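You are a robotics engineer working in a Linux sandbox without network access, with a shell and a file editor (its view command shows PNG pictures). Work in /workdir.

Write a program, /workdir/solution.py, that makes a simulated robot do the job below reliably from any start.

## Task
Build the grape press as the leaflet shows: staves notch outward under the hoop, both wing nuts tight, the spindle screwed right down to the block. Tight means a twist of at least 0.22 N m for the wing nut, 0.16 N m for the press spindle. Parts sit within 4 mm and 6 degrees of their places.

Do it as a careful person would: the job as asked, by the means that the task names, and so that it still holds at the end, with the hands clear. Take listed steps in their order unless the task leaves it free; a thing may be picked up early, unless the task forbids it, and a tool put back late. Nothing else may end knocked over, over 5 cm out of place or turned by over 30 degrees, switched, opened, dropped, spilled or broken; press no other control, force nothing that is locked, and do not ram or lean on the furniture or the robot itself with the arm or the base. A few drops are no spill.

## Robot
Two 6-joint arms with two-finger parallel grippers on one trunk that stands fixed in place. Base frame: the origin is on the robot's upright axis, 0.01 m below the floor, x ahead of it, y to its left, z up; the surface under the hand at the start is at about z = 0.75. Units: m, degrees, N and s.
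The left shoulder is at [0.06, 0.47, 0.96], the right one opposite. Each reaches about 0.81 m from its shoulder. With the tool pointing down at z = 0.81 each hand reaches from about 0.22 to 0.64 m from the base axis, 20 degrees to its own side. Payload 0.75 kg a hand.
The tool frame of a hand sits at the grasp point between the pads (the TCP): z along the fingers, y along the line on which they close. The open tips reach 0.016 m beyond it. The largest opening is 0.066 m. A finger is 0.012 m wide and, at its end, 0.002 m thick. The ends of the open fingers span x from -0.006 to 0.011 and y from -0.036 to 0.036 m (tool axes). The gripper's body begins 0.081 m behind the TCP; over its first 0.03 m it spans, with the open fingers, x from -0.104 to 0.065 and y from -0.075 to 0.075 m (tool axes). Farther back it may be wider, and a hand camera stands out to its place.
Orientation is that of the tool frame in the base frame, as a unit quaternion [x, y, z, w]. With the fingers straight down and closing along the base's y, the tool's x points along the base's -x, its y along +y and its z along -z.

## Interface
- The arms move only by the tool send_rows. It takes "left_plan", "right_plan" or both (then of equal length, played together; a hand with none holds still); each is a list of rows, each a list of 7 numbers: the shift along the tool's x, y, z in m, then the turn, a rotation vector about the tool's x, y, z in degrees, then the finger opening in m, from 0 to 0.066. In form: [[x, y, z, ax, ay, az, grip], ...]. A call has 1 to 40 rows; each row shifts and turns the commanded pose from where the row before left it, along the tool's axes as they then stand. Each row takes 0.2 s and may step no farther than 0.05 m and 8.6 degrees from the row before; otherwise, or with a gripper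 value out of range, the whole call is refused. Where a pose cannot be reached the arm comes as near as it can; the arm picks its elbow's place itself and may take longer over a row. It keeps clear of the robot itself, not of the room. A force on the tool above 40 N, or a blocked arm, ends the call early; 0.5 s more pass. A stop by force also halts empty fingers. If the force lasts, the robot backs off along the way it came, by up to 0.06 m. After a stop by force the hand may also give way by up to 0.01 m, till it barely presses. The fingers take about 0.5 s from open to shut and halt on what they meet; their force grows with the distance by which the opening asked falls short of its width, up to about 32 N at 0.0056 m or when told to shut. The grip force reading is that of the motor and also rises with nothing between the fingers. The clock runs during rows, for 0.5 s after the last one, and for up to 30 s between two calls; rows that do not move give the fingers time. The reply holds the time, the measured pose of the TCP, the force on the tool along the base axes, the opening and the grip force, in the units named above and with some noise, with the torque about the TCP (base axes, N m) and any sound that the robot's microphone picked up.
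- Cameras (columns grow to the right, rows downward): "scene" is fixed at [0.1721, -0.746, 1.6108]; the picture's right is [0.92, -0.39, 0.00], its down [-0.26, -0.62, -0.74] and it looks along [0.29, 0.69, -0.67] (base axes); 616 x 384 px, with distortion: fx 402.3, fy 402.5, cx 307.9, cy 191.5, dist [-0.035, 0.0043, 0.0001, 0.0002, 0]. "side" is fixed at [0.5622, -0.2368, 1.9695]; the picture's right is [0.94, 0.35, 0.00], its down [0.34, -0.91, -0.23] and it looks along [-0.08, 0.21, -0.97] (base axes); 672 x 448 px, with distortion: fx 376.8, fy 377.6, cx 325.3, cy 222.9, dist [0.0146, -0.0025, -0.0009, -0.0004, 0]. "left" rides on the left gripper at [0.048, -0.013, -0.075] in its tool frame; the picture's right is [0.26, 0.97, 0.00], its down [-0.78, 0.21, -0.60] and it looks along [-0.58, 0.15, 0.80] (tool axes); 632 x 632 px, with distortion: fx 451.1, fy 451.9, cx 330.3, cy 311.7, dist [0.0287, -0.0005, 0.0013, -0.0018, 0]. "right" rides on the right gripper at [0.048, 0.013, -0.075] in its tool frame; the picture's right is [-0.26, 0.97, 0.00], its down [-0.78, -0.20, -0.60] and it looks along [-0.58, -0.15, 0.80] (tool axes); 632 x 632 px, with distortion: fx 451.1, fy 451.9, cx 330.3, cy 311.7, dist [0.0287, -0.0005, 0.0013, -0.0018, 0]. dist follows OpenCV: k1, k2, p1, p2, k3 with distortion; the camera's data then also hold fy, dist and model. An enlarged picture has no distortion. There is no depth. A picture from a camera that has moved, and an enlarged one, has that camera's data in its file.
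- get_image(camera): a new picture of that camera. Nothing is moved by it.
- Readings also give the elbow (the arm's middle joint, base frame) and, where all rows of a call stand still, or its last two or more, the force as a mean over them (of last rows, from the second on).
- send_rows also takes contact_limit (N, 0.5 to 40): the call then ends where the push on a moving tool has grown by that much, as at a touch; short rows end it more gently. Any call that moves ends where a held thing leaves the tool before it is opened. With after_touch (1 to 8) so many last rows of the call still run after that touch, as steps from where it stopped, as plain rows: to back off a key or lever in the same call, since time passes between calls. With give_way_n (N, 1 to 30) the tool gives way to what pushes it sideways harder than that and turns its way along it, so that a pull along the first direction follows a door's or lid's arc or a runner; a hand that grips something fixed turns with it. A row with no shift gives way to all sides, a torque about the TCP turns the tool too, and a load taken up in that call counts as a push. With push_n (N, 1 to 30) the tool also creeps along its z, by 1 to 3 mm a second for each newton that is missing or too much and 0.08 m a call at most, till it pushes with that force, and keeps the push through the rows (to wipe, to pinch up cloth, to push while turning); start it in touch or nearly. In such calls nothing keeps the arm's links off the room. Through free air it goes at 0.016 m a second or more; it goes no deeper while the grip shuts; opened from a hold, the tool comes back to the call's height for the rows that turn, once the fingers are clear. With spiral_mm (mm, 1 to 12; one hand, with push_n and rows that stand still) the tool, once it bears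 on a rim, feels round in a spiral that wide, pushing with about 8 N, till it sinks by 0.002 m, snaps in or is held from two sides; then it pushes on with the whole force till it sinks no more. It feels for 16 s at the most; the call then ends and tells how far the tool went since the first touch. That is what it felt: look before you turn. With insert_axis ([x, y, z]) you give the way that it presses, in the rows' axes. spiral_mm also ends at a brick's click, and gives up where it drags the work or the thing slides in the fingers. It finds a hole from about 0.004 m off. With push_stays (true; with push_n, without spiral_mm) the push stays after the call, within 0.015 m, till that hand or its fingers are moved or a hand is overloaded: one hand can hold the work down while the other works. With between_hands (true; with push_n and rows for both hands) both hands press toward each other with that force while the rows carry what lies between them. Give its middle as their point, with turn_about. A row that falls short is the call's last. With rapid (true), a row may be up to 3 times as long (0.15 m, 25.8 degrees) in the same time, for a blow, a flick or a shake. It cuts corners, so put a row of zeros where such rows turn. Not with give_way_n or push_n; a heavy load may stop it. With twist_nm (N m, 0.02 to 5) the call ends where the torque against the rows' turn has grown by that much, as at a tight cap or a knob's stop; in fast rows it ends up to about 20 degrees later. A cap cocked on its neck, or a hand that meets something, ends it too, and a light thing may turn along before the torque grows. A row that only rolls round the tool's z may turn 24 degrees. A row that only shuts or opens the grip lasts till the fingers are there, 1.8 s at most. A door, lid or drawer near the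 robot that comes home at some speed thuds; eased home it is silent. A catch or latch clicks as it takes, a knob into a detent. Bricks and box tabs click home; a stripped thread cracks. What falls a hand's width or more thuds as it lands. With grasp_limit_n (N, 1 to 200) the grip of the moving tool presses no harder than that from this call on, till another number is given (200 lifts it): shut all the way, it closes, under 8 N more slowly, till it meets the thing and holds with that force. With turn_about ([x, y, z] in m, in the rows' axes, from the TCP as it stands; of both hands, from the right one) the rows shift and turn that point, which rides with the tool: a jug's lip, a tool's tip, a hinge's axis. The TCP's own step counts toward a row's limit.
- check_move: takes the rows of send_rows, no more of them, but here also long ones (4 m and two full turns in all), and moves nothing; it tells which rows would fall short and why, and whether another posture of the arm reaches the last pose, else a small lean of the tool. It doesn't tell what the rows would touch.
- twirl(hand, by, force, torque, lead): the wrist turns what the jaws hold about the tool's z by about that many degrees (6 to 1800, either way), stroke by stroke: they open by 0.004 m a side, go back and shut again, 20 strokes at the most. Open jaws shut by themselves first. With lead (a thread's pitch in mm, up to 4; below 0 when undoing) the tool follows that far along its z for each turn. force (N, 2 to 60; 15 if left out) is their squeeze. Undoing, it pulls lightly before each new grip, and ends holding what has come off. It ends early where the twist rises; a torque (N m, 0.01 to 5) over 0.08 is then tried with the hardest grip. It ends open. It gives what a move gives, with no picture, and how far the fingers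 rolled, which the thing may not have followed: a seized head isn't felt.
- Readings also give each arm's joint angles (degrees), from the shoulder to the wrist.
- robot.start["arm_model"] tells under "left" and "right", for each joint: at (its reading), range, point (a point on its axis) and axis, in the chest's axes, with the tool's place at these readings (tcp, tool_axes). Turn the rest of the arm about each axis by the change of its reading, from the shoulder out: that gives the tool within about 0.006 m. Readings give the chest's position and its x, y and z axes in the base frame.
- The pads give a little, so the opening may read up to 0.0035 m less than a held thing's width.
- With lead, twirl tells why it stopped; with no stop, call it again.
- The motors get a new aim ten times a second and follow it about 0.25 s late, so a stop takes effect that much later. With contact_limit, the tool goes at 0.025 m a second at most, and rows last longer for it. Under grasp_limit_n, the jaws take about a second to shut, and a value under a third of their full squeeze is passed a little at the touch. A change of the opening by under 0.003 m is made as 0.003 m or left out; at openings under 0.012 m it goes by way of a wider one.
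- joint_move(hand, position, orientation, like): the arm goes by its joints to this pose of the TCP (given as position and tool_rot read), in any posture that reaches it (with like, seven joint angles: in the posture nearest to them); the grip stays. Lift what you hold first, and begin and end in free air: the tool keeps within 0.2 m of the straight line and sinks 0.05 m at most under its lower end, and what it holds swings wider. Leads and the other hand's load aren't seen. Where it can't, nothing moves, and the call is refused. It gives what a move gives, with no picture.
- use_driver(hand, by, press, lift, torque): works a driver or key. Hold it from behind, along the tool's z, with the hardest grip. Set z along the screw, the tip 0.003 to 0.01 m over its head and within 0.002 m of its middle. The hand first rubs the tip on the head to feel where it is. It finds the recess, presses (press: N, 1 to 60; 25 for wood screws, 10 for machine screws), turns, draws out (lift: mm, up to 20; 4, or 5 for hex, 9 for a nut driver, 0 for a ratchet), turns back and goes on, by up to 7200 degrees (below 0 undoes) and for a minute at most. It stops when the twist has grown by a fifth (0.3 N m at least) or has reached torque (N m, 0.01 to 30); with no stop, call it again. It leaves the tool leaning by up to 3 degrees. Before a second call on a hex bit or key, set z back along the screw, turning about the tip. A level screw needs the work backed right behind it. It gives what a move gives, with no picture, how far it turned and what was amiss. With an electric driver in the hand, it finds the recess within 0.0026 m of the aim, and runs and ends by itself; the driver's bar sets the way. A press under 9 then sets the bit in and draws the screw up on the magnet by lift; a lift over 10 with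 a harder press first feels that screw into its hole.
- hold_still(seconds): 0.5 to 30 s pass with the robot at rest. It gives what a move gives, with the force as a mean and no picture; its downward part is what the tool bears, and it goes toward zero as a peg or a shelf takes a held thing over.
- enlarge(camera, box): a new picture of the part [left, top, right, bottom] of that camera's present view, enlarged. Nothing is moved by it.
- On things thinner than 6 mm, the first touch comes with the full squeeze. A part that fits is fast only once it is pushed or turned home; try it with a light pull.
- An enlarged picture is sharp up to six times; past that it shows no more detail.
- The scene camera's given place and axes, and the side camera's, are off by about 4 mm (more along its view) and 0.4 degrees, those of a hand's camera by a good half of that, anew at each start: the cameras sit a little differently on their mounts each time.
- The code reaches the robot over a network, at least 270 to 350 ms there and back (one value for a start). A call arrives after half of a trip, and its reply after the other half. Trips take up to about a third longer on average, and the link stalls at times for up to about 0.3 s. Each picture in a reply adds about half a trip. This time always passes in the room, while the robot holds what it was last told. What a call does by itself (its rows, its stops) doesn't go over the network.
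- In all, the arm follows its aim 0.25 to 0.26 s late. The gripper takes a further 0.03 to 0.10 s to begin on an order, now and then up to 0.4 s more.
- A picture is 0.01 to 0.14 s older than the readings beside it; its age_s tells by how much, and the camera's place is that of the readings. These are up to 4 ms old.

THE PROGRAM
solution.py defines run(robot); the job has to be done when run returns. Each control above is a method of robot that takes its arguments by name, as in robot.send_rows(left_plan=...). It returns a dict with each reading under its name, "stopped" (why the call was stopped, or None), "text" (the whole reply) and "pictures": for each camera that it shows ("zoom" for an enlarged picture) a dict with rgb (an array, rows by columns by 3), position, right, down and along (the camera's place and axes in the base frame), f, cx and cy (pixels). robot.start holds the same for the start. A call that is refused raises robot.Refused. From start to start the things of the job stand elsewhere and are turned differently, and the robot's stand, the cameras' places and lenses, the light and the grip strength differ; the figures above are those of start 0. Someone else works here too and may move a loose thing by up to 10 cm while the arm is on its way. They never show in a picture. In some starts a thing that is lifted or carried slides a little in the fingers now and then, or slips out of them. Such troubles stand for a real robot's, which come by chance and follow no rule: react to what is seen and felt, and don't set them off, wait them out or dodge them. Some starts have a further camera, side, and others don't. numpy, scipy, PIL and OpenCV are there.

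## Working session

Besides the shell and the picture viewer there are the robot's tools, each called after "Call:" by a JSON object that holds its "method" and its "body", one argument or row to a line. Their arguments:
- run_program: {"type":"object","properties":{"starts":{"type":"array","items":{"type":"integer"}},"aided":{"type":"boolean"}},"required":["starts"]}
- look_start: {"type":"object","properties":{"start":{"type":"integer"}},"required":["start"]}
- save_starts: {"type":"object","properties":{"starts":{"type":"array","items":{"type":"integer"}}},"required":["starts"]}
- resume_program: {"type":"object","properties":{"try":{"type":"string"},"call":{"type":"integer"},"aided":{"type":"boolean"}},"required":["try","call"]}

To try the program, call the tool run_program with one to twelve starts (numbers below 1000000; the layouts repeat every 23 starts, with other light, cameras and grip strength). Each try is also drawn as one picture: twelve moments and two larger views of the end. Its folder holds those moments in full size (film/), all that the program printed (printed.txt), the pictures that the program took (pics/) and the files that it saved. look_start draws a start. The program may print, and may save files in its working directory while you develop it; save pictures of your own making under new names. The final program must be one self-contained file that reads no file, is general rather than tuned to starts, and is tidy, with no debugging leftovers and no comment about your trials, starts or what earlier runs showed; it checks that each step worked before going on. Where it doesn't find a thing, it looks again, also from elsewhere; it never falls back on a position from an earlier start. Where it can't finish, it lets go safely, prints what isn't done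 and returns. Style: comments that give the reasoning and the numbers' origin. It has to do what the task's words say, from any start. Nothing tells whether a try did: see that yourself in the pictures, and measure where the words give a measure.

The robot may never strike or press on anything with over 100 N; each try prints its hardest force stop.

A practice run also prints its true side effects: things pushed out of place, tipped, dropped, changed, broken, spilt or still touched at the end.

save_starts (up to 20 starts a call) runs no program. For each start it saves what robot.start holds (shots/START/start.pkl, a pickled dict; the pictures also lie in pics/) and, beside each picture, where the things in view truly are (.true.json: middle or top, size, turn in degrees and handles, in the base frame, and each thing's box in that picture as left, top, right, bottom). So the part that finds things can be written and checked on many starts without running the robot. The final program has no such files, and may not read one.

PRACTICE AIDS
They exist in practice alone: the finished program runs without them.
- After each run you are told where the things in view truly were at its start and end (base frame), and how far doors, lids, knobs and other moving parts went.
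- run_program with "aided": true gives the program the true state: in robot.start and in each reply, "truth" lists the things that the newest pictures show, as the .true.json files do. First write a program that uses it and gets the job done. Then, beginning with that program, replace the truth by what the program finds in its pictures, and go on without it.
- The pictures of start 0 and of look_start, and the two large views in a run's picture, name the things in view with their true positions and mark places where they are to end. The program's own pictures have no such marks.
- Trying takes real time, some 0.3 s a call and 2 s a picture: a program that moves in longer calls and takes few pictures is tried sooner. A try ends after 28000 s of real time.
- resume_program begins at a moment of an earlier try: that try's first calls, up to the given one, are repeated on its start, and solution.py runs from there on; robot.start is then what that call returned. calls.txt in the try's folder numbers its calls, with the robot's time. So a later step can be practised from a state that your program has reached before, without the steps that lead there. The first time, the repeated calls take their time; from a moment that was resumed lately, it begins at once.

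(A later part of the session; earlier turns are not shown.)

```bash
cd /workdir; wc src/*.py dev/*.py dev/*.sh; cat src/p1_shapes.py
```

```text
   338   2184  16064 src/p1_shapes.py
   283   2089  16401 src/p2_vision.py
   304   2149  16744 src/p3_arm.py
   278   2138  16795 src/p4_plan.py
   235   1594  13464 src/p5_find.py
   185   1089   9465 src/p6_job.py
   153   1049   8555 src/p7_screw.py
   109    494   4908 src/p8_run.py
    47    126   2387 dev/base0.py
     6     15    287 dev/build.py
  1885  12786 102396 dev/core.py
     9     47    533 dev/ed.py
    21     78   1215 dev/findtest.py
    47     99   3410 dev/g0.py
    33    108   2143 dev/kin.py
    14     53    736 dev/mont.py
    83    301   5158 dev/off.py
    56    231   4201 dev/plantest.py
     3     29    245 dev/pv.py
    11     64    805 dev/t1.py
    17     53   1035 dev/t2.py
    62    224   3911 dev/tools.py
   154    392   8746 dev/v0.py
    65    219   4195 dev/x1.py
     7     20    326 dev/x2.py
     9     22    793 dev/x3.py
     3     26    151 dev/b.sh
     2     49    382 dev/sum.sh
     2     17    154 dev/td.sh
     3     43    276 dev/tr.sh
  4424  27788 245881 total
"""Build the grape press with two soft, roughly calibrated arms.

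The plan follows the leaflet: plate, eight staves, hoop, block, beam, wing nuts, spindle.

* Every thing has a mesh, and is found by laying the mesh's outline on the edges in pictures.
* The press base is screwed down, so it serves as the calibration target: pictures of it tell
  how far each arm and camera truly is from its readings.
* Grasps are chosen so that both ends of a carry are in reach and clear of everything else.
  Where no such grasp exists, the part is set down on a free spot and taken anew.
* The press stands too far off for an upright tool, so threads are turned by swinging the
  leaning hand round the thread's axis, stroke by stroke.

Lengths are in mm and angles in degrees; only calls to the robot use metres. A pose is a 4 x 4
matrix. The sizes of the parts come from fitting these meshes to close pictures of them.
"""
import itertools
from collections import namedtuple

import cv2
import numpy as np
from numpy.linalg import inv, norm
from scipy.spatial.transform import Rotation

X, Y, Z = np.eye(3)
ORIGIN = np.zeros(3)


class Trouble(Exception):
    """A step did not work; the text says which."""


class Lost(Trouble):
    """A thing is not where it was, or has slipped out of the fingers."""

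    def __init__(self, thing):
        super().__init__(f'the {thing.kind.name} keeps getting lost')
        self.thing = thing


# ---------------------------------------------------------------------------------------------
# Poses. All helpers also take stacks of vectors or poses.
# ---------------------------------------------------------------------------------------------

def shift(by):
    by = np.asarray(by, float)
    pose = np.zeros(by.shape[:-1] + (4, 4)) + np.eye(4)
    pose[..., :3, 3] = by
    return pose


def turn(by, about=ORIGIN):
    """The pose that turns by a rotation vector about a point."""
    by = np.asarray(by, float)
    rot = Rotation.from_rotvec(by.reshape(-1, 3), degrees=True).as_matrix().reshape(by.shape + (3,))
    pose = shift(about - rot @ about)
    pose[..., :3, :3] = rot
    return pose


def yaw(angle, about=ORIGIN):
    return turn(np.multiply.outer(angle, Z), about)


def twist(six):
    """The pose for three shifts and a rotation vector."""
    return shift(six[..., :3]) @ turn(six[..., 3:])


def untwist(pose):
    rot = Rotation.from_matrix(pose[..., :3, :3]).as_rotvec(degrees=True)
    return np.concatenate([pose[..., :3, 3], rot], -1)


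def above(pose, height):
    return shift(height * Z) @ pose


def place_of(pose):
    return pose[..., :3, 3]


def apply(pose, points):
    points = np.asarray(points)
    offset = place_of(pose) if points.ndim == 1 else place_of(pose)[..., None, :]
    return points @ np.swapaxes(pose[..., :3, :3], -1, -2) + offset


def heading(vector):
    return np.degrees(np.arctan2(vector[..., 1], vector[..., 0]))


def lean(pose):
    """The angle between a pose's z and the vertical."""
    return np.degrees(np.arccos(np.clip(pose[..., 2, 2], -1, 1)))


def wrap(angle, period=360):
    return (angle + period / 2) % period - period / 2


# ---------------------------------------------------------------------------------------------
# Meshes (for seeing) and solids (for keeping clear)
# ---------------------------------------------------------------------------------------------

def lathe(profile, at=(0, 0), n=24):
    """A loft (a stack of rings of points) from (radius, height) pairs."""
    a = np.arange(n) * 2 * np.pi / n
    grow = 1 + (np.pi / n) ** 2 / 3  # gives the polygon the circle's mean radius
    return np.array([np.c_[at[0] + grow * r * np.cos(a), at[1] + grow * r * np.sin(a), np.full(n, z)]
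                     for r, z in profile])


def prism(corners, z0, z1):
    corners = np.array(corners, float)
    middle = 0 * corners + corners.mean(0)
    return np.array([np.c_[ring, np.full(len(ring), z)]
                     for ring, z in ((middle, z0), (corners, z0), (corners, z1), (middle, z1))])


def slab(corners, half_width):
    """A prism along y, from corners in x and z."""
    return prism(corners, -half_width, half_width)[..., [0, 2, 1]] * [1, -1, 1]


def cuboid(x0, x1, y0, y1, z0, z1):
    return prism([(x0, y0), (x1, y0), (x1, y1), (x0, y1)], z0, z1)


class Mesh:
    """Quads with their normals, and edges as (end, end, normal of one face, of the other)."""

    def __init__(self, lofts):
        quads, normals, edges = [], [], []
        for loft in lofts:
            beside = np.roll(loft, -1, 1)
            quad = np.stack([loft[:-1], beside[:-1], beside[1:], loft[1:]], 2)
            normal = np.cross(quad[:, :, 2] - quad[:, :, 0], quad[:, :, 3] - quad[:, :, 1])
            normal /= norm(normal, axis=2, keepdims=True) + 1e-12
            quads.append(quad.reshape(-1, 4, 3))
            normals.append(normal.reshape(-1, 3))
            edges.append(np.stack([loft[1:-1], beside[1:-1], normal[:-1], normal[1:]], 2))
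            edges.append(np.stack([beside[:-1], beside[1:], normal, np.roll(normal, -1, 1)], 2))
        self.quads, self.normals = np.concatenate(quads), np.concatenate(normals)
        self.edges = np.concatenate([edge.reshape(-1, 4, 3) for edge in edges])
        self.sharp = (self.edges[:, 2] * self.edges[:, 3]).sum(1) < 0.72  # bent by more than 44 degrees
        self.corners = np.unique(self.quads.reshape(-1, 3).round(2), axis=0)
        self.middle = (self.corners.min(0) + self.corners.max(0)) / 2
        self.radius = norm(self.corners - self.middle, axis=1).max()

    def dots(self, spacing):
        """Points all over the surface: of each cell of a grid, the outermost."""
        dots = []
        for a, b, c, d in self.quads:
            s = np.linspace(0, 1, int(2 * max(norm(b - a), norm(c - d)) / spacing) + 2)[:, None, None]
            t = np.linspace(0, 1, int(2 * max(norm(d - a), norm(c - b)) / spacing) + 2)[:, None]
            dots.append(((a + s * (b - a)) * (1 - t) + (d + s * (c - d)) * t).reshape(-1, 3))
        dots = np.concatenate(dots)
        dots = dots[np.argsort(-norm(dots - self.middle, axis=1))]
        return dots[np.unique(np.round(dots / spacing).astype(int), axis=0, return_index=True)[1]]


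def box(x0, x1, y0, y1, z0, z1):
    return 'box', np.float32([x0, y0, z0]), np.float32([x1, y1, z1]), None


def tube(r0, r1, z0, z1, y=0):
    """A tube along z; with r0 = 0, a cylinder."""
    return 'tube', np.float32([r0 or -r1, z0]), np.float32([r1, z1]), y


def distance(solid, x, y, z):
    """How far points are from a solid; below 0 inside it."""
    form, low, high, axis_y = solid
    coords = (x, y, z) if form == 'box' else (np.sqrt(x * x + (y - axis_y) ** 2), z)
    beyond = [np.maximum(a - c, c - b) for a, b, c in zip(low, high, coords)]
    return np.sqrt(sum(np.maximum(b, 0) ** 2 for b in beyond)) + np.minimum(np.max(beyond, 0), 0)


# ---------------------------------------------------------------------------------------------
# The things. Each has its origin under its middle when it stands as in the finished press.
# ---------------------------------------------------------------------------------------------

# Heights above the table, in the press; its x points away from the spout, the posts lie on y.
BOARD_TOP, POCKET_FLOOR, TRAY_TOP, COLLAR_TOP, STUD_TOP = 29.2, 36, 53.6, 165.3, 192.4
POST_Y, STAVE_RADIUS = 105, 54.8
# Heights in the parts.
PLATE_THICK, PLATE_HIGH, STAVE_STEP, STAVE_HIGH, BLOCK_HIGH = 11.8, 41, 81, 95, 85.2
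BEAM_THICK, BOSS_TOP, KNOB_FOOT, KNOB_TOP = 16, 22, 70.8, 82.9
NUT_LEAD_IN, SPINDLE_LEAD_IN = 2, 26  # so far they slide on before the thread takes
RACK_HIGH, HOLDER_HIGH, LEAFLET_HIGH = 18, 28.4, 268


def base_mesh():
    lofts = [cuboid(-85, 85, -130, 130, 1, BOARD_TOP), cuboid(-104.7, -80, -11, 11, BOARD_TOP, POCKET_FLOOR),
             lathe([(0, BOARD_TOP), (82, BOARD_TOP), (82, 45.8), (77.5, 45.8), (77.5, POCKET_FLOOR),
                    (67.9, POCKET_FLOOR), (67.9, TRAY_TOP), (62.1, TRAY_TOP), (62.1, POCKET_FLOOR),
                    (0, POCKET_FLOOR)], n=48)]
    # The pockets lie between a ring and an octagon, parted by wedges.
    corners = yaw(22.5 + 45 * np.arange(8))
    lofts.append(prism(apply(corners, 51.3 * X)[:, :2], POCKET_FLOOR, TRAY_TOP))
    wedge = prism([(50.4, -1.46), (61.9, -6.33), (61.9, 6.33), (50.4, 1.46)], POCKET_FLOOR, TRAY_TOP)
    lofts += [wedge @ corner[:3, :3].T for corner in corners]
    for side in (-1, 1):
        lofts.append(lathe([(0, BOARD_TOP), (13, BOARD_TOP), (13, 36), (8, 36), (8, 161.5), (11.1, 161.5),
                            (11.1, COLLAR_TOP), (4.75, COLLAR_TOP), (4.75, STUD_TOP - 1),
                            (3.85, STUD_TOP), (0, STUD_TOP)], (0, side * POST_Y)))
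        lofts.append(cuboid(-104.7, -80, side * 12.5 - 1.5, side * 12.5 + 1.5, BOARD_TOP, 41))
    return Mesh(lofts)


def stave_mesh():
    """Flat towards -x; rounded and notched at the top towards +x, which is to face outward."""
    def section(apex, radius):
        arc = [(apex - radius + np.sqrt(radius ** 2 - y ** 2), y) for y in np.linspace(-17.1, 17.1, 9)]
        return [(-7, 17.1), (-7, -17.1)] + arc
    return Mesh([np.concatenate([prism(section(7, 57), 1, STAVE_STEP)[:3],
                                 prism(section(1.15, 55), STAVE_STEP, STAVE_HIGH)[1:]])])


def hoop_mesh():
    wall = [(58.4, 0), (62.5, 0), (62.5, 14), (58.4, 14)]
    return Mesh([lathe(wall + wall[:2], n=48),
                 cuboid(62, 82.5, -3.9, 3.9, 0, 14), cuboid(-82.5, -62, -3.9, 3.9, 0, 14)])


def beam_mesh():
    boss = [(0, BEAM_THICK), (16, BEAM_THICK), (16, BOSS_TOP), (8.8, BOSS_TOP), (7.4, 20), (7.4, BEAM_THICK)]
    hole = [(5.7, BEAM_THICK + 0.05), (5.6, BEAM_THICK + 0.05), (5.6, 0)]
    return Mesh([cuboid(-18, 18, -125, 125, 0, BEAM_THICK), lathe(boss),
                 lathe(hole, (0, POST_Y)), lathe(hole, (0, -POST_Y))])


def nut_mesh():
    wing = slab([(8.7, 3.6), (19.9, 10.4), (20.5, 11.4), (20.6, 22.4), (13.8, 22.5), (7.5, 12.4)], 2.2)
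    return Mesh([lathe([(5.1, 0), (10.5, 0), (9, 12.7), (5.1, 12.7), (5.1, 0)]), wing, wing * [-1, -1, 1]])


def spindle_mesh():
    knob = lathe([(0, 68), (26.7, KNOB_FOOT), (26.7, KNOB_TOP), (0, 85.6)], n=48)
    knob[..., :2] *= (1 - 0.068 * (1 - np.cos(np.arange(48) * np.pi / 4)))[:, None]  # six lobes
    ridges = [(r, z + dz) for z in np.arange(7.4, 60, 6) for r, dz in ((5.5, -2.3), (7, -0.8), (7, 0.8), (5.5, 2.3))]
    return Mesh([knob, lathe([(0, 0), (5.5, 0), *ridges, (5.5, 59.1), (7, 60.6), (7, 69)], n=12)])


class Kind:
    """What things of one kind share.

    period: the turn about z after which it looks the same (0 for round things).
    tint: weights for the logarithms of red, green and blue that give about 1 more on it than on the table.
    pinches: (point between the fingertips, line on which they close, width).
    tips: the turns from upright that give the ways it can lie on the table.
    twins: the turns after which it looks nearly the same.
    """

    def __init__(self, name, mesh, solids, period=360, tint=None, pinches=(), tips=(ORIGIN,), twins=(), kg=0.04):
        self.name, self.mesh, self.solids, self.period = name, mesh, solids, period
        self.tint, self.pinches, self.kg = tint, pinches, kg
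        self.dots = mesh.dots(8 if pinches else 20)
        self.few_dots = self.dots[::len(self.dots) // 40 + 1]
        self.twins = turn([ORIGIN, *twins], mesh.middle)
        self.rests = [shift(-apply(tip, mesh.corners)[:, 2].min() * Z) @ tip
                      for tip in turn(tips) @ shift(-mesh.middle[2] * Z)]


def across(height, width, angles):
    """Pinches across the z axis."""
    return [(height * Z, apply(yaw(angle), X), width) for angle in angles]


PALE, OCHRE, RED, GREY = (-2, 2, 2), (0, 7, -7), (3, -3, 0), (-3, -0.5, 3)
BASE = Kind('press base', base_mesh(),
            [box(-85, 85, -130, 130, 0, BOARD_TOP), box(-105, -80, -14, 14, BOARD_TOP, 41),
             tube(0, 82, 0, 46), tube(0, 68, 0, TRAY_TOP)]
            + [tube(0, r, z0, z1, y) for y in (-POST_Y, POST_Y)
               for r, z0, z1 in ((8, 0, 162), (11, 161, COLLAR_TOP), (5, COLLAR_TOP, STUD_TOP))])
PLATE = Kind('pressing plate',
             Mesh([lathe([(0, 1.2), (45.3, 1.2), (45.3, PLATE_THICK), (12, PLATE_THICK), (12, 37.8),
                          (10.1, PLATE_HIGH), (0, PLATE_HIGH)], n=36)]),
             [tube(0, 45.3, 0, PLATE_THICK), tube(0, 12, 0, PLATE_HIGH)], 0, PALE,
             across(28, 24, range(0, 180, 15)))
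STAVE = Kind('oak stave', stave_mesh(),
             [box(-7, 4.5, -17.1, 17.1, 0, STAVE_STEP), box(-7, 7, -10, 10, 0, STAVE_STEP),
              box(-7, 0.5, -17.1, 17.1, 0, STAVE_HIGH)], 360, OCHRE,
             [((-0.4, y, 73), X, 13.6) for y in (-9, 0, 9)] + [((-3, y, 88.5), X, 8) for y in (-6, 0, 6)]
             + [((-1.5, 0, 74), Y, 34.2), ((-4.3, 0, 89), Y, 34.2)],
             [ORIGIN, -90 * Y, 90 * Y, 90 * X, -90 * X], 180 * np.eye(3))
HOOP = Kind('iron hoop', hoop_mesh(),
            [tube(58.4, 62.5, 0, 14), box(62, 82.5, -3.9, 3.9, 0, 14), box(-82.5, -62, -3.9, 3.9, 0, 14)],
            180, GREY, [((x, 0, 7), Y, 7.8) for x in (-73, 73)]
            + [(60.45 * way + 7 * Z, way, 4.1) for way in apply(yaw(np.arange(0, 360, 7.5)), X)], kg=0.2)
BLOCK = Kind('pressing block',
             Mesh([lathe([(0, 0), (22.8, 0), (22.8, 80.2), (21.1, 83.2), (14.1, 83.2), (14.1, BLOCK_HIGH),
                          (0, BLOCK_HIGH)], n=32)]),
             [tube(0, 22.8, 0, BLOCK_HIGH)], 0, OCHRE,
             across(68, 45.6, range(0, 180, 15)), [ORIGIN, 90 * X], [180 * X], 0.1)
BEAM = Kind('press beam', beam_mesh(),
            [box(-18, 18, -125, 125, 0, BEAM_THICK), tube(0, 16, 0, BOSS_TOP)], 180, RED,
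            across(8, 36, [0]) + across(20.5, 32, range(15, 180, 15)), kg=0.3)
NUT = Kind('wing nut', nut_mesh(), [tube(0, 10, 0, 12.7), box(-20.6, 20.6, -2.2, 2.2, 8, 22.5)], 180, OCHRE,
           across(7, 19.4, [90]))
SPINDLE = Kind('press spindle', spindle_mesh(), [tube(0, 7, 0, 71), tube(0, 26.3, KNOB_FOOT, KNOB_TOP)], 60,
               GREY, across(77, 52.6, [0, 60, 120]) + across(58, 14, range(0, 180, 20)) + across(42, 14, range(0, 180, 20))
               + [(apply(yaw(angle), (17, 0, 77)), Z, 14) for angle in range(0, 360, 30)],
               [75 * X, ORIGIN], [15 * Z, 30 * Z, 45 * Z], 0.1)
RACK_BARS = (-65, -53), (-37, 37), (53, 65)
RACK = Kind('stave rack', Mesh([cuboid(*span, -125, 125, 1, RACK_HIGH) for span in RACK_BARS]),
            [box(*span, -125, 125, 0, RACK_HIGH) for span in RACK_BARS], 180, PALE)
HOLDER = Kind('spindle holder',
              Mesh([cuboid(-22, 22, -30, 30, 1, HOLDER_HIGH),
                    lathe([(7.3, HOLDER_HIGH + 0.05), (7.2, HOLDER_HIGH + 0.05), (7.2, 1)])]),
              [tube(7.3, 22, 0, HOLDER_HIGH)] + [box(-22, 22, y, y + 22, 0, HOLDER_HIGH) for y in (-30, 8)],
              180, PALE)
LEAFLET = Kind('leaflet', Mesh([slab([(0, 0), (3, 0), (151, LEAFLET_HIGH), (148, LEAFLET_HIGH)], 211)]),
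               [box(0.55 * z, 193, -211, 211, z, z + 27) for z in range(0, LEAFLET_HIGH, 27)])
# The robot's own platform, in the base frame, grown by the 13 mm that the cameras may misplace the table by.
STAND = Kind('platform', Mesh([cuboid(-220, 193, -613, 613, 700, 848)]), [box(-220, 193, -613, 613, 700, 848)])

# In the order of searching: what is easy to see comes first and then misleads no more.
STOCK = {RACK: 1, HOOP: 1, PLATE: 1, BEAM: 1, HOLDER: 1, BLOCK: 1, NUT: 2, SPINDLE: 1, STAVE: 8}


class Thing:
    def __init__(self, kind, pose, seat=None):
        self.kind, self.pose = kind, pose
        self.seat = seat  # its pose in the finished press, once it is there

    @property
    def loose(self):
        """How much less sure its height and lean are than those of a thing that rests flat."""
        return 1 if max(rest[2, :3] @ self.pose[2, :3] for rest in self.kind.rests) > np.cos(np.radians(3)) else 8

    @property
    def body(self):
        return self.kind.mesh, self.pose

    @property
    def middle(self):
        return apply(self.pose, self.kind.mesh.middle)
```

```bash
cd /workdir; cat src/p3_arm.py
```

```text
# ---------------------------------------------------------------------------------------------
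# The hand, in the tool frame: from the task's figures and the fingers' outline in its camera
# ---------------------------------------------------------------------------------------------

WIDE_OPEN = 66
STRADDLE, LET_GO = 14, 4  # how much wider than a thing the fingers open to take it, and to leave it
TIP = np.array([3, 0, 15])  # the fingers' inner faces lean by 6 degrees, so they pinch at their ends


def finger_loft(side, gap):
    root = [(-22.4, 5.7, -40), (15.9, 4.5, -25), (15.9, 21.1, -25), (-22.4, 27.1, -40)]
    end = [(-2, 0, 16.2), (8, 0, 16.6), (8, 1.7, 16.6), (-2, 1.7, 16.2)]
    loft = np.array([root, end, [np.mean(end, 0)] * 4])
    return ((loft + gap / 2 * Y) * [1, side, 1])[:, ::side]


KNUCKLE = Mesh([slab([(-22.4, -40), (-28, -75), (28, -75), (26, -42), (23, -34), (15.9, -27)], 12.75) + 17.25 * Y])
FINGER_DOTS = Mesh([finger_loft(1, 0)]).dots(3)
FINGER_DOTS = np.concatenate([FINGER_DOTS[FINGER_DOTS[:, 2] > 0], Mesh([finger_loft(1, 0)]).dots(7),
                              KNUCKLE.dots(12)])
# Rail, camera, a housing opposite the camera with its bracket, and the wrist.
PALM = Mesh([cuboid(-35, 28, -75, 75, -105, -75), cuboid(31, 65, -28, 28, -100, -75),
             cuboid(-112, -62, -23, 23, -140, -92), cuboid(-62, -35, -13, 13, -140, -105),
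             cuboid(-40, 28, -28, 28, -225, -105)])
PALM_DOTS = PALM.dots(16)
LINK = Mesh([lathe([(0, -20), (32, -20), (32, 310), (0, 310)], n=8)])  # upper arm or forearm
LINK_DOTS = LINK.dots(30)


def hand_dots(gap):
    finger = FINGER_DOTS + gap / 2 * Y
    return np.concatenate([finger, finger * [1, -1, 1], PALM_DOTS])


def aimed(point, way, tilt):
    """The tool with its fingertips at a point, leaning by tilt so that they point that way, camera below."""
    return shift(point) @ yaw(way) @ turn(np.multiply.outer(180 - tilt, Y)) @ shift(-TIP)


# ---------------------------------------------------------------------------------------------
# An arm
# ---------------------------------------------------------------------------------------------

# From joint to joint with the arm straight up, as robot.start["arm_model"] has them.
LINKS = [(0, 0, 0), (0, 0, 0), (59.55, 0, 300), (0, 0, 200), (0, 0, 100), (0, 0, 199.7)]
# Waist, shoulder, elbow, forearm roll, wrist pitch, wrist roll. The elbow and the wrist keep
# off straight, where the robot's force reading and its own solving for the joints go wild.
LOWEST = np.array([-100, -65, 38, -150, 11, -168])
HIGHEST = np.array([100, 66, 160, 150, 104, 168])
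PARKED = np.array([-25, -35, 105, 0, 80, 0])
PRESS_LEAD = 0.3  # degrees at the shoulder for a newton at the tool
STALL = 4.5  # the lead, in degrees, at which the shoulder's motor has no more to give
SAG = np.array([0, -1.2, -0.2, 0, -0.1, 0])  # the lead with which a stop leaves the joints
ROW_GRAIN = np.array([0.1] * 3 + [0.01] * 3)  # the robot rounds a row to this
# How far the readings may be off: the arm's stand (a twist), its joints, its camera's mount.
FAULT_SIZES = np.array([25, 25, 25, 1, 1, 1.5] + [1, 1, 1, 3, 3, 3] + [3, 3, 4, 0.3, 0.3, 0.3])


class Arm:
    """Knows where its tool truly is at given joint readings, and brings the joints to given readings."""

    def __init__(self, robot, name):
        self.robot, self.name, self.side = robot, name, 1 if name == 'left' else -1
        self.shoulder = np.array([60, 470 * self.side, 960])
        self.faults = np.zeros(18)
        self.sightings = []  # (joints, camera pose, frame, weights) from pictures of the press
        self.drag = np.zeros((2, 6))  # what the joints lag beyond the figures in lead(), either way
        self.ways = np.zeros(6)  # which way each went last
        self.held, self.in_hand = None, None  # a thing, and its pose in the tool frame
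        self.opening = WIDE_OPEN
        self.read(robot.start)
        self.command = self.nominal(self.joints)
        self.mount = inv(self.command) @ View(robot.start['pictures'][name]).pose

    # Kinematics

    def chain(self, joints):
        """The frames of the six joints, from the shoulder; the last is the tool."""
        roll, pose, frames = -self.side * Z, np.eye(4), []
        for link, axis, angle in zip(LINKS, (roll, Y, Y, roll, Y, roll), np.moveaxis(joints, -1, 0)):
            pose = pose @ shift(link) @ turn(np.multiply.outer(angle, axis))
            frames.append(pose)
        return np.array(frames)

    def nominal(self, joints):
        """The tool pose that the robot reads, and is to be told, at these joint readings."""
        return shift(self.shoulder) @ self.chain(joints)[-1]

    def frames(self, joints, faults=None):
        faults = self.faults if faults is None else faults
        return shift(self.shoulder) @ twist(faults[:6]) @ self.chain(joints + faults[6:12])

    @property
    def tool(self):
        return self.frames(self.joints)[-1]

    def camera(self, joints, faults=None):
        faults = self.faults if faults is None else faults
        return self.frames(joints, faults)[-1] @ self.mount @ twist(faults[12:])

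    def solve(self, tools):
        """The joint readings (elbow up, wrist bent down) for true tool poses; too far off gives a straight elbow."""
        tools = inv(shift(self.shoulder) @ twist(self.faults[:6])) @ tools
        wrist = apply(tools, np.negative(LINKS[5]))
        upper, fore, crook = norm(LINKS[2]), LINKS[3][2] + LINKS[4][2], np.arctan2(LINKS[2][0], LINKS[2][2])
        bend = np.arccos(np.clip(((wrist ** 2).sum(-1) - upper ** 2 - fore ** 2) / (2 * upper * fore), -1, 1))
        shoulder = np.degrees(np.arctan2(norm(wrist[..., :2], axis=-1), wrist[..., 2]) - crook
                              - np.arctan2(fore * np.sin(bend), upper + fore * np.cos(bend)))
        waist, elbow = heading(wrist), np.degrees(bend + crook)
        rest = turn(np.multiply.outer(-shoulder - elbow, Y)) @ yaw(-waist) @ tools
        joints = [-self.side * waist, shoulder, elbow, -self.side * heading(rest[..., :3, 2]), lean(rest),
                  -self.side * heading(rest[..., 2, :3] * [-1, 1, 1])]
        return np.stack(joints, -1) - self.faults[6:12]

    def line(self, start, end, step):
        """Joint readings along the straight way between two tool poses, the first left out."""
        way = untwist(inv(start) @ end)
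        count = int(max(norm(way[:3]), 4 * norm(way[3:])) / step) + 1
        return self.solve(start @ twist(np.linspace(0, 1, count + 1)[1:, None] * way))

    # Readings and calibration

    def read(self, reply):
        def get(what):
            return np.array(reply[f'{self.name}_{what}'], float)
        # The joints are read to 0.1 degrees, which is 1 mm at the tool; its place is read finer.
        joints = np.delete(get('joint angles'), 2)
        places = place_of(self.nominal(joints + np.vstack([np.zeros(6), 0.01 * np.eye(6)])))
        slopes = (places[1:] - places[0]) / 0.01
        self.joints = joints + slopes @ np.linalg.solve(slopes.T @ slopes + 10 * np.eye(3),
                                                        1000 * get('position') - places[0])
        self.gap, self.torque = 1000 * get('finger_gap'), get('torque')
        self.stopped = reply.get('stopped')

    def look(self):
        view = View(self.robot.get_image(camera=self.name)['pictures'][self.name])
        view.pose, view.joints = self.camera(self.joints), self.joints
        for side in (-1, 1):
            view.blot(apply(self.tool, finger_loft(side, self.gap).reshape(-1, 3)), 7)
            view.blot(apply(self.tool, (KNUCKLE.corners + self.gap / 2 * Y) * [1, side, 1]), 7)
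        return view

    def bodies(self):
        frames = self.frames(self.joints)
        fingers = Mesh([finger_loft(side, self.gap) for side in (-1, 1)])
        return [(LINK, frames[1]), (LINK, frames[2]), (PALM, frames[5]), (fingers, frames[5]),
                (KNUCKLE, frames[5] @ shift(self.gap / 2 * Y)), (KNUCKLE, frames[5] @ shift(-(self.gap / 2 + 34.5) * Y))]

    def sight(self, view, fit, frame):
        """Note where a picture of the press shows the camera to be."""
        # No one picture counts for more than 0.3 mm and 0.07 degrees, which the readings are good for.
        spread = inv(fit.sureness + 1e-6 * np.eye(6)) + np.diag([0.3] * 3 + [0.07] * 3) ** 2
        self.sightings.append((view.joints, inv(fit.move) @ view.pose, frame, np.linalg.cholesky(inv(spread)).T))

    def calibrate(self):
        """Find the constant faults that best explain the sightings; gives how far each is then off, in spreads."""
        joints, cameras, frames, weights = map(np.array, zip(*self.sightings))

        def misses(faults):
            off = untwist(inv(frames) @ self.camera(joints, faults) @ inv(cameras) @ frames)
            return (weights @ off[..., None])[..., 0]

        prior = np.diag(1 / FAULT_SIZES ** 2)
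        for tolerance in (30, 10, 4, 4, 4):
            miss = misses(self.faults)
            slopes = np.array([(misses(self.faults + step) - miss).ravel() for step in 0.01 * np.eye(18)]) / 0.01
            weighted = slopes / np.repeat(1 + (norm(miss, axis=1) / tolerance) ** 2, 6)
            self.faults = self.faults + np.linalg.solve(weighted @ slopes.T + prior,
                                                        -prior @ self.faults - weighted @ miss.ravel())
        return norm(misses(self.faults), axis=1)

    # Moving

    def burden(self, joints, kg):
        """The lead that the shoulder needs to lift. It grows with how far out elbow, wrist and tool are."""
        frames = self.chain(joints)
        elbow, wrist, tool = (place_of(frames[[2, 4, 5]]) * frames[0][..., :3, 0]).sum(-1) / 1000
        return 5.8 * wrist - 1.7 * elbow + (1 + 4.7 * kg) * tool - 0.37

    def lead(self, burden, ways):
        """By how much the command must lead each joint to keep it moving that way (-1 to 1).

        The figures are the gaps between command and reading after slow moves through free air.
        """
        up = np.array([-0.13, -burden, -0.55, -0.06, -0.3, -0.03]) + self.drag[0]
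        down = np.array([0.13, -burden / 7, -0.1, 0.06, -0.05, 0.03]) + self.drag[1]
        return (up + down) / 2 + (down - up) / 2 * ways

    def send(self, commands, opening=None, **limits):
        """Play rows through the given poses, as the robot reads them. False if the call was stopped."""
        self.opening = self.opening if opening is None else float(np.clip(opening, 0, WIDE_OPEN))
        rows = []
        for command in commands:
            way = untwist(inv(self.command) @ command)
            count = int(max(norm(way[:3]) / 49, norm(way[3:]) / 8.5)) + 1  # a row's limits
            for pose in self.command @ twist(np.linspace(0, 1, count + 1)[1:, None] * way):
                step = np.round(untwist(inv(self.command) @ pose) / ROW_GRAIN) * ROW_GRAIN
                self.command = self.command @ twist(step)
                rows.append([*(step[:3] / 1000).tolist(), *step[3:].tolist(), self.opening / 1000])
        for first in range(0, len(rows), 40):
            self.read(self.robot.send_rows(**{f'{self.name}_plan': rows[first:first + 40]}, **limits))
            if self.stopped:
                self.command = self.nominal(self.joints + SAG)
            if self.held and self.gap < 0.6:
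                lost, self.held = self.held, None
                lost.pose = self.tool @ self.in_hand
                raise Lost(lost)
            if self.stopped:
                return False
        return True

    def follow(self, path, opening=None, press=0, **limits):
        """Take the joints through a list of readings, leading each by its friction.

        press: newtons with which the shoulder is to bear down beyond that, where something holds it up.
        """
        # In a small move, a joint that stays keeps most of its lead: taking it back jolts the others.
        small = abs(path[-1] - self.joints).max() < 2
        commands, before, ways = [], self.joints, np.clip(self.ways, -0.7, 0.7) * small
        ways[1] = 1 if press else ways[1]
        for joints, burden in zip(path, self.burden(np.array(path), self.held.kind.kg if self.held else 0)):
            push = np.tanh((joints - before) / 0.08)
            ways = ways * (1 - abs(push)) + push
            lead = self.lead(burden, ways) + [0, press * PRESS_LEAD, 0, 0, 0, 0]
            if not commands and len(path) > 1:  # take up the slack first, so that all joints start together
                commands.append(before + lead)
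            # Near its stall the shoulder lifts only slowly, and sticks unless the elbow jiggles it.
            spare, rise = STALL - burden, max(before[1] - joints[1], 0)
            for step in np.linspace(before, joints, int(rise / max(0.4, 2 * spare - 0.5)) + 2)[1:]:
                jiggle = 0.4 * (-1) ** len(commands) if spare < 0.8 and rise > 0.4 else 0
                commands.append(step + lead + [0, 0, jiggle, 0, 0, 0])
            before = joints
        self.ways = ways
        # The still row at the end lets the arm come to rest before it is read.
        return self.send(self.nominal(np.array(commands + [before + lead])), opening, **limits)

    def travel(self, path, opening=None):
        """Follow a path through free air, and learn from where the joints end how much they lag."""
        arrived = self.follow(path, opening)
        if arrived:
            lag = (path[-1] - self.joints) / 2
            # The shoulder's two ways lie far apart and are learnt one by one.
            share = np.ones((2, 6))
            share[:, 1] = self.ways[1] < -0.9, self.ways[1] > 0.9
            self.drag = np.clip(self.drag + share * lag, -1.3, 1)
        return arrived

    def error(self, tool, point):
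        """What the tool lacks to a pose: the shift of a point of it, and the turn, in base axes."""
        return np.r_[apply(tool, point) - apply(self.tool, point), untwist(tool @ inv(self.tool))[3:]]

    def nudge(self, tool, point, slack):
        """Joint readings that put a point of the tool over its place, within slack in height and angle.

        Shoulder and elbow stick and jerk, so they are left alone where waist and wrist can do it.
        """
        slopes = np.array([self.error(pose, point) for pose in self.frames(self.joints + 0.1 * np.eye(6))[5]]) / 0.1
        weights, error = np.array([20, 20, 1 / slack[0]] + [1 / slack[1]] * 3), self.error(tool, point)
        for moving in ([0, 3, 4, 5], [0, 1, 3, 4, 5]):
            step = np.zeros(6)
            step[moving] = np.linalg.lstsq((slopes[moving] * weights).T, error * weights, rcond=None)[0]
            if norm((error - step @ slopes) * weights) < 1 and abs(step).max() < 3:
                return self.joints + step
        return self.solve(tool)

    def settle(self, tool, point=TIP, within=(1, 2, 1), tries=8):
        """Nudge the tool to a pose till a point of it is within so much sideways, in height and in angle."""
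        for attempt in range(tries + 1):
            error = self.error(tool, point)
            if np.less([norm(error[:2]), abs(error[2]), norm(error[3:])], within).all():
                return True
            if attempt < tries:
                far = norm(error * [1, 1, 1, 4, 4, 4]) > 10
                self.travel(self.line(self.tool, tool, 10) if far else
                            [self.nudge(tool, point, 0.7 * np.array(within[1:]))])
        return False

    def grip(self, opening, **limits):
        self.send([self.command] * 2, opening, **limits)

    def jump(self, joints):
        """Go by the joints, which also makes the commanded pose known."""
        self.command = self.nominal(joints)
        self.read(self.robot.joint_move(hand=self.name, position=(place_of(self.command) / 1000).tolist(),
                                        orientation=Rotation.from_matrix(self.command[:3, :3]).as_quat().tolist(),
                                        like=np.insert(joints, 2, 0).tolist()))


def in_reach(joints, give=0):
    return ((joints > LOWEST - give) & (joints < HIGHEST + give / 2)).all(-1)


def sweep(stops, arm):
    """Joint readings from stop to stop, about a row apart, starting and ending gently."""
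    fine = np.concatenate([np.linspace(a, b, 30) for a, b in zip(stops, stops[1:])])
    poses = arm.nominal(fine)
    steps = untwist(inv(poses[:-1]) @ poses[1:])
    rows = np.r_[0, np.cumsum(np.maximum(norm(steps[:, :3], axis=1) / 42, norm(steps[:, 3:], axis=1) / 8) + 1e-9)]
    count = int(rows[-1] + 2.4)
    pace = np.minimum(1, np.minimum(np.arange(count) + 1, count - np.arange(count)) / 2.5)
    marks = np.cumsum(pace) / pace.sum() * rows[-1]
    return np.array([np.interp(marks, rows, joint) for joint in fine.T]).T
```

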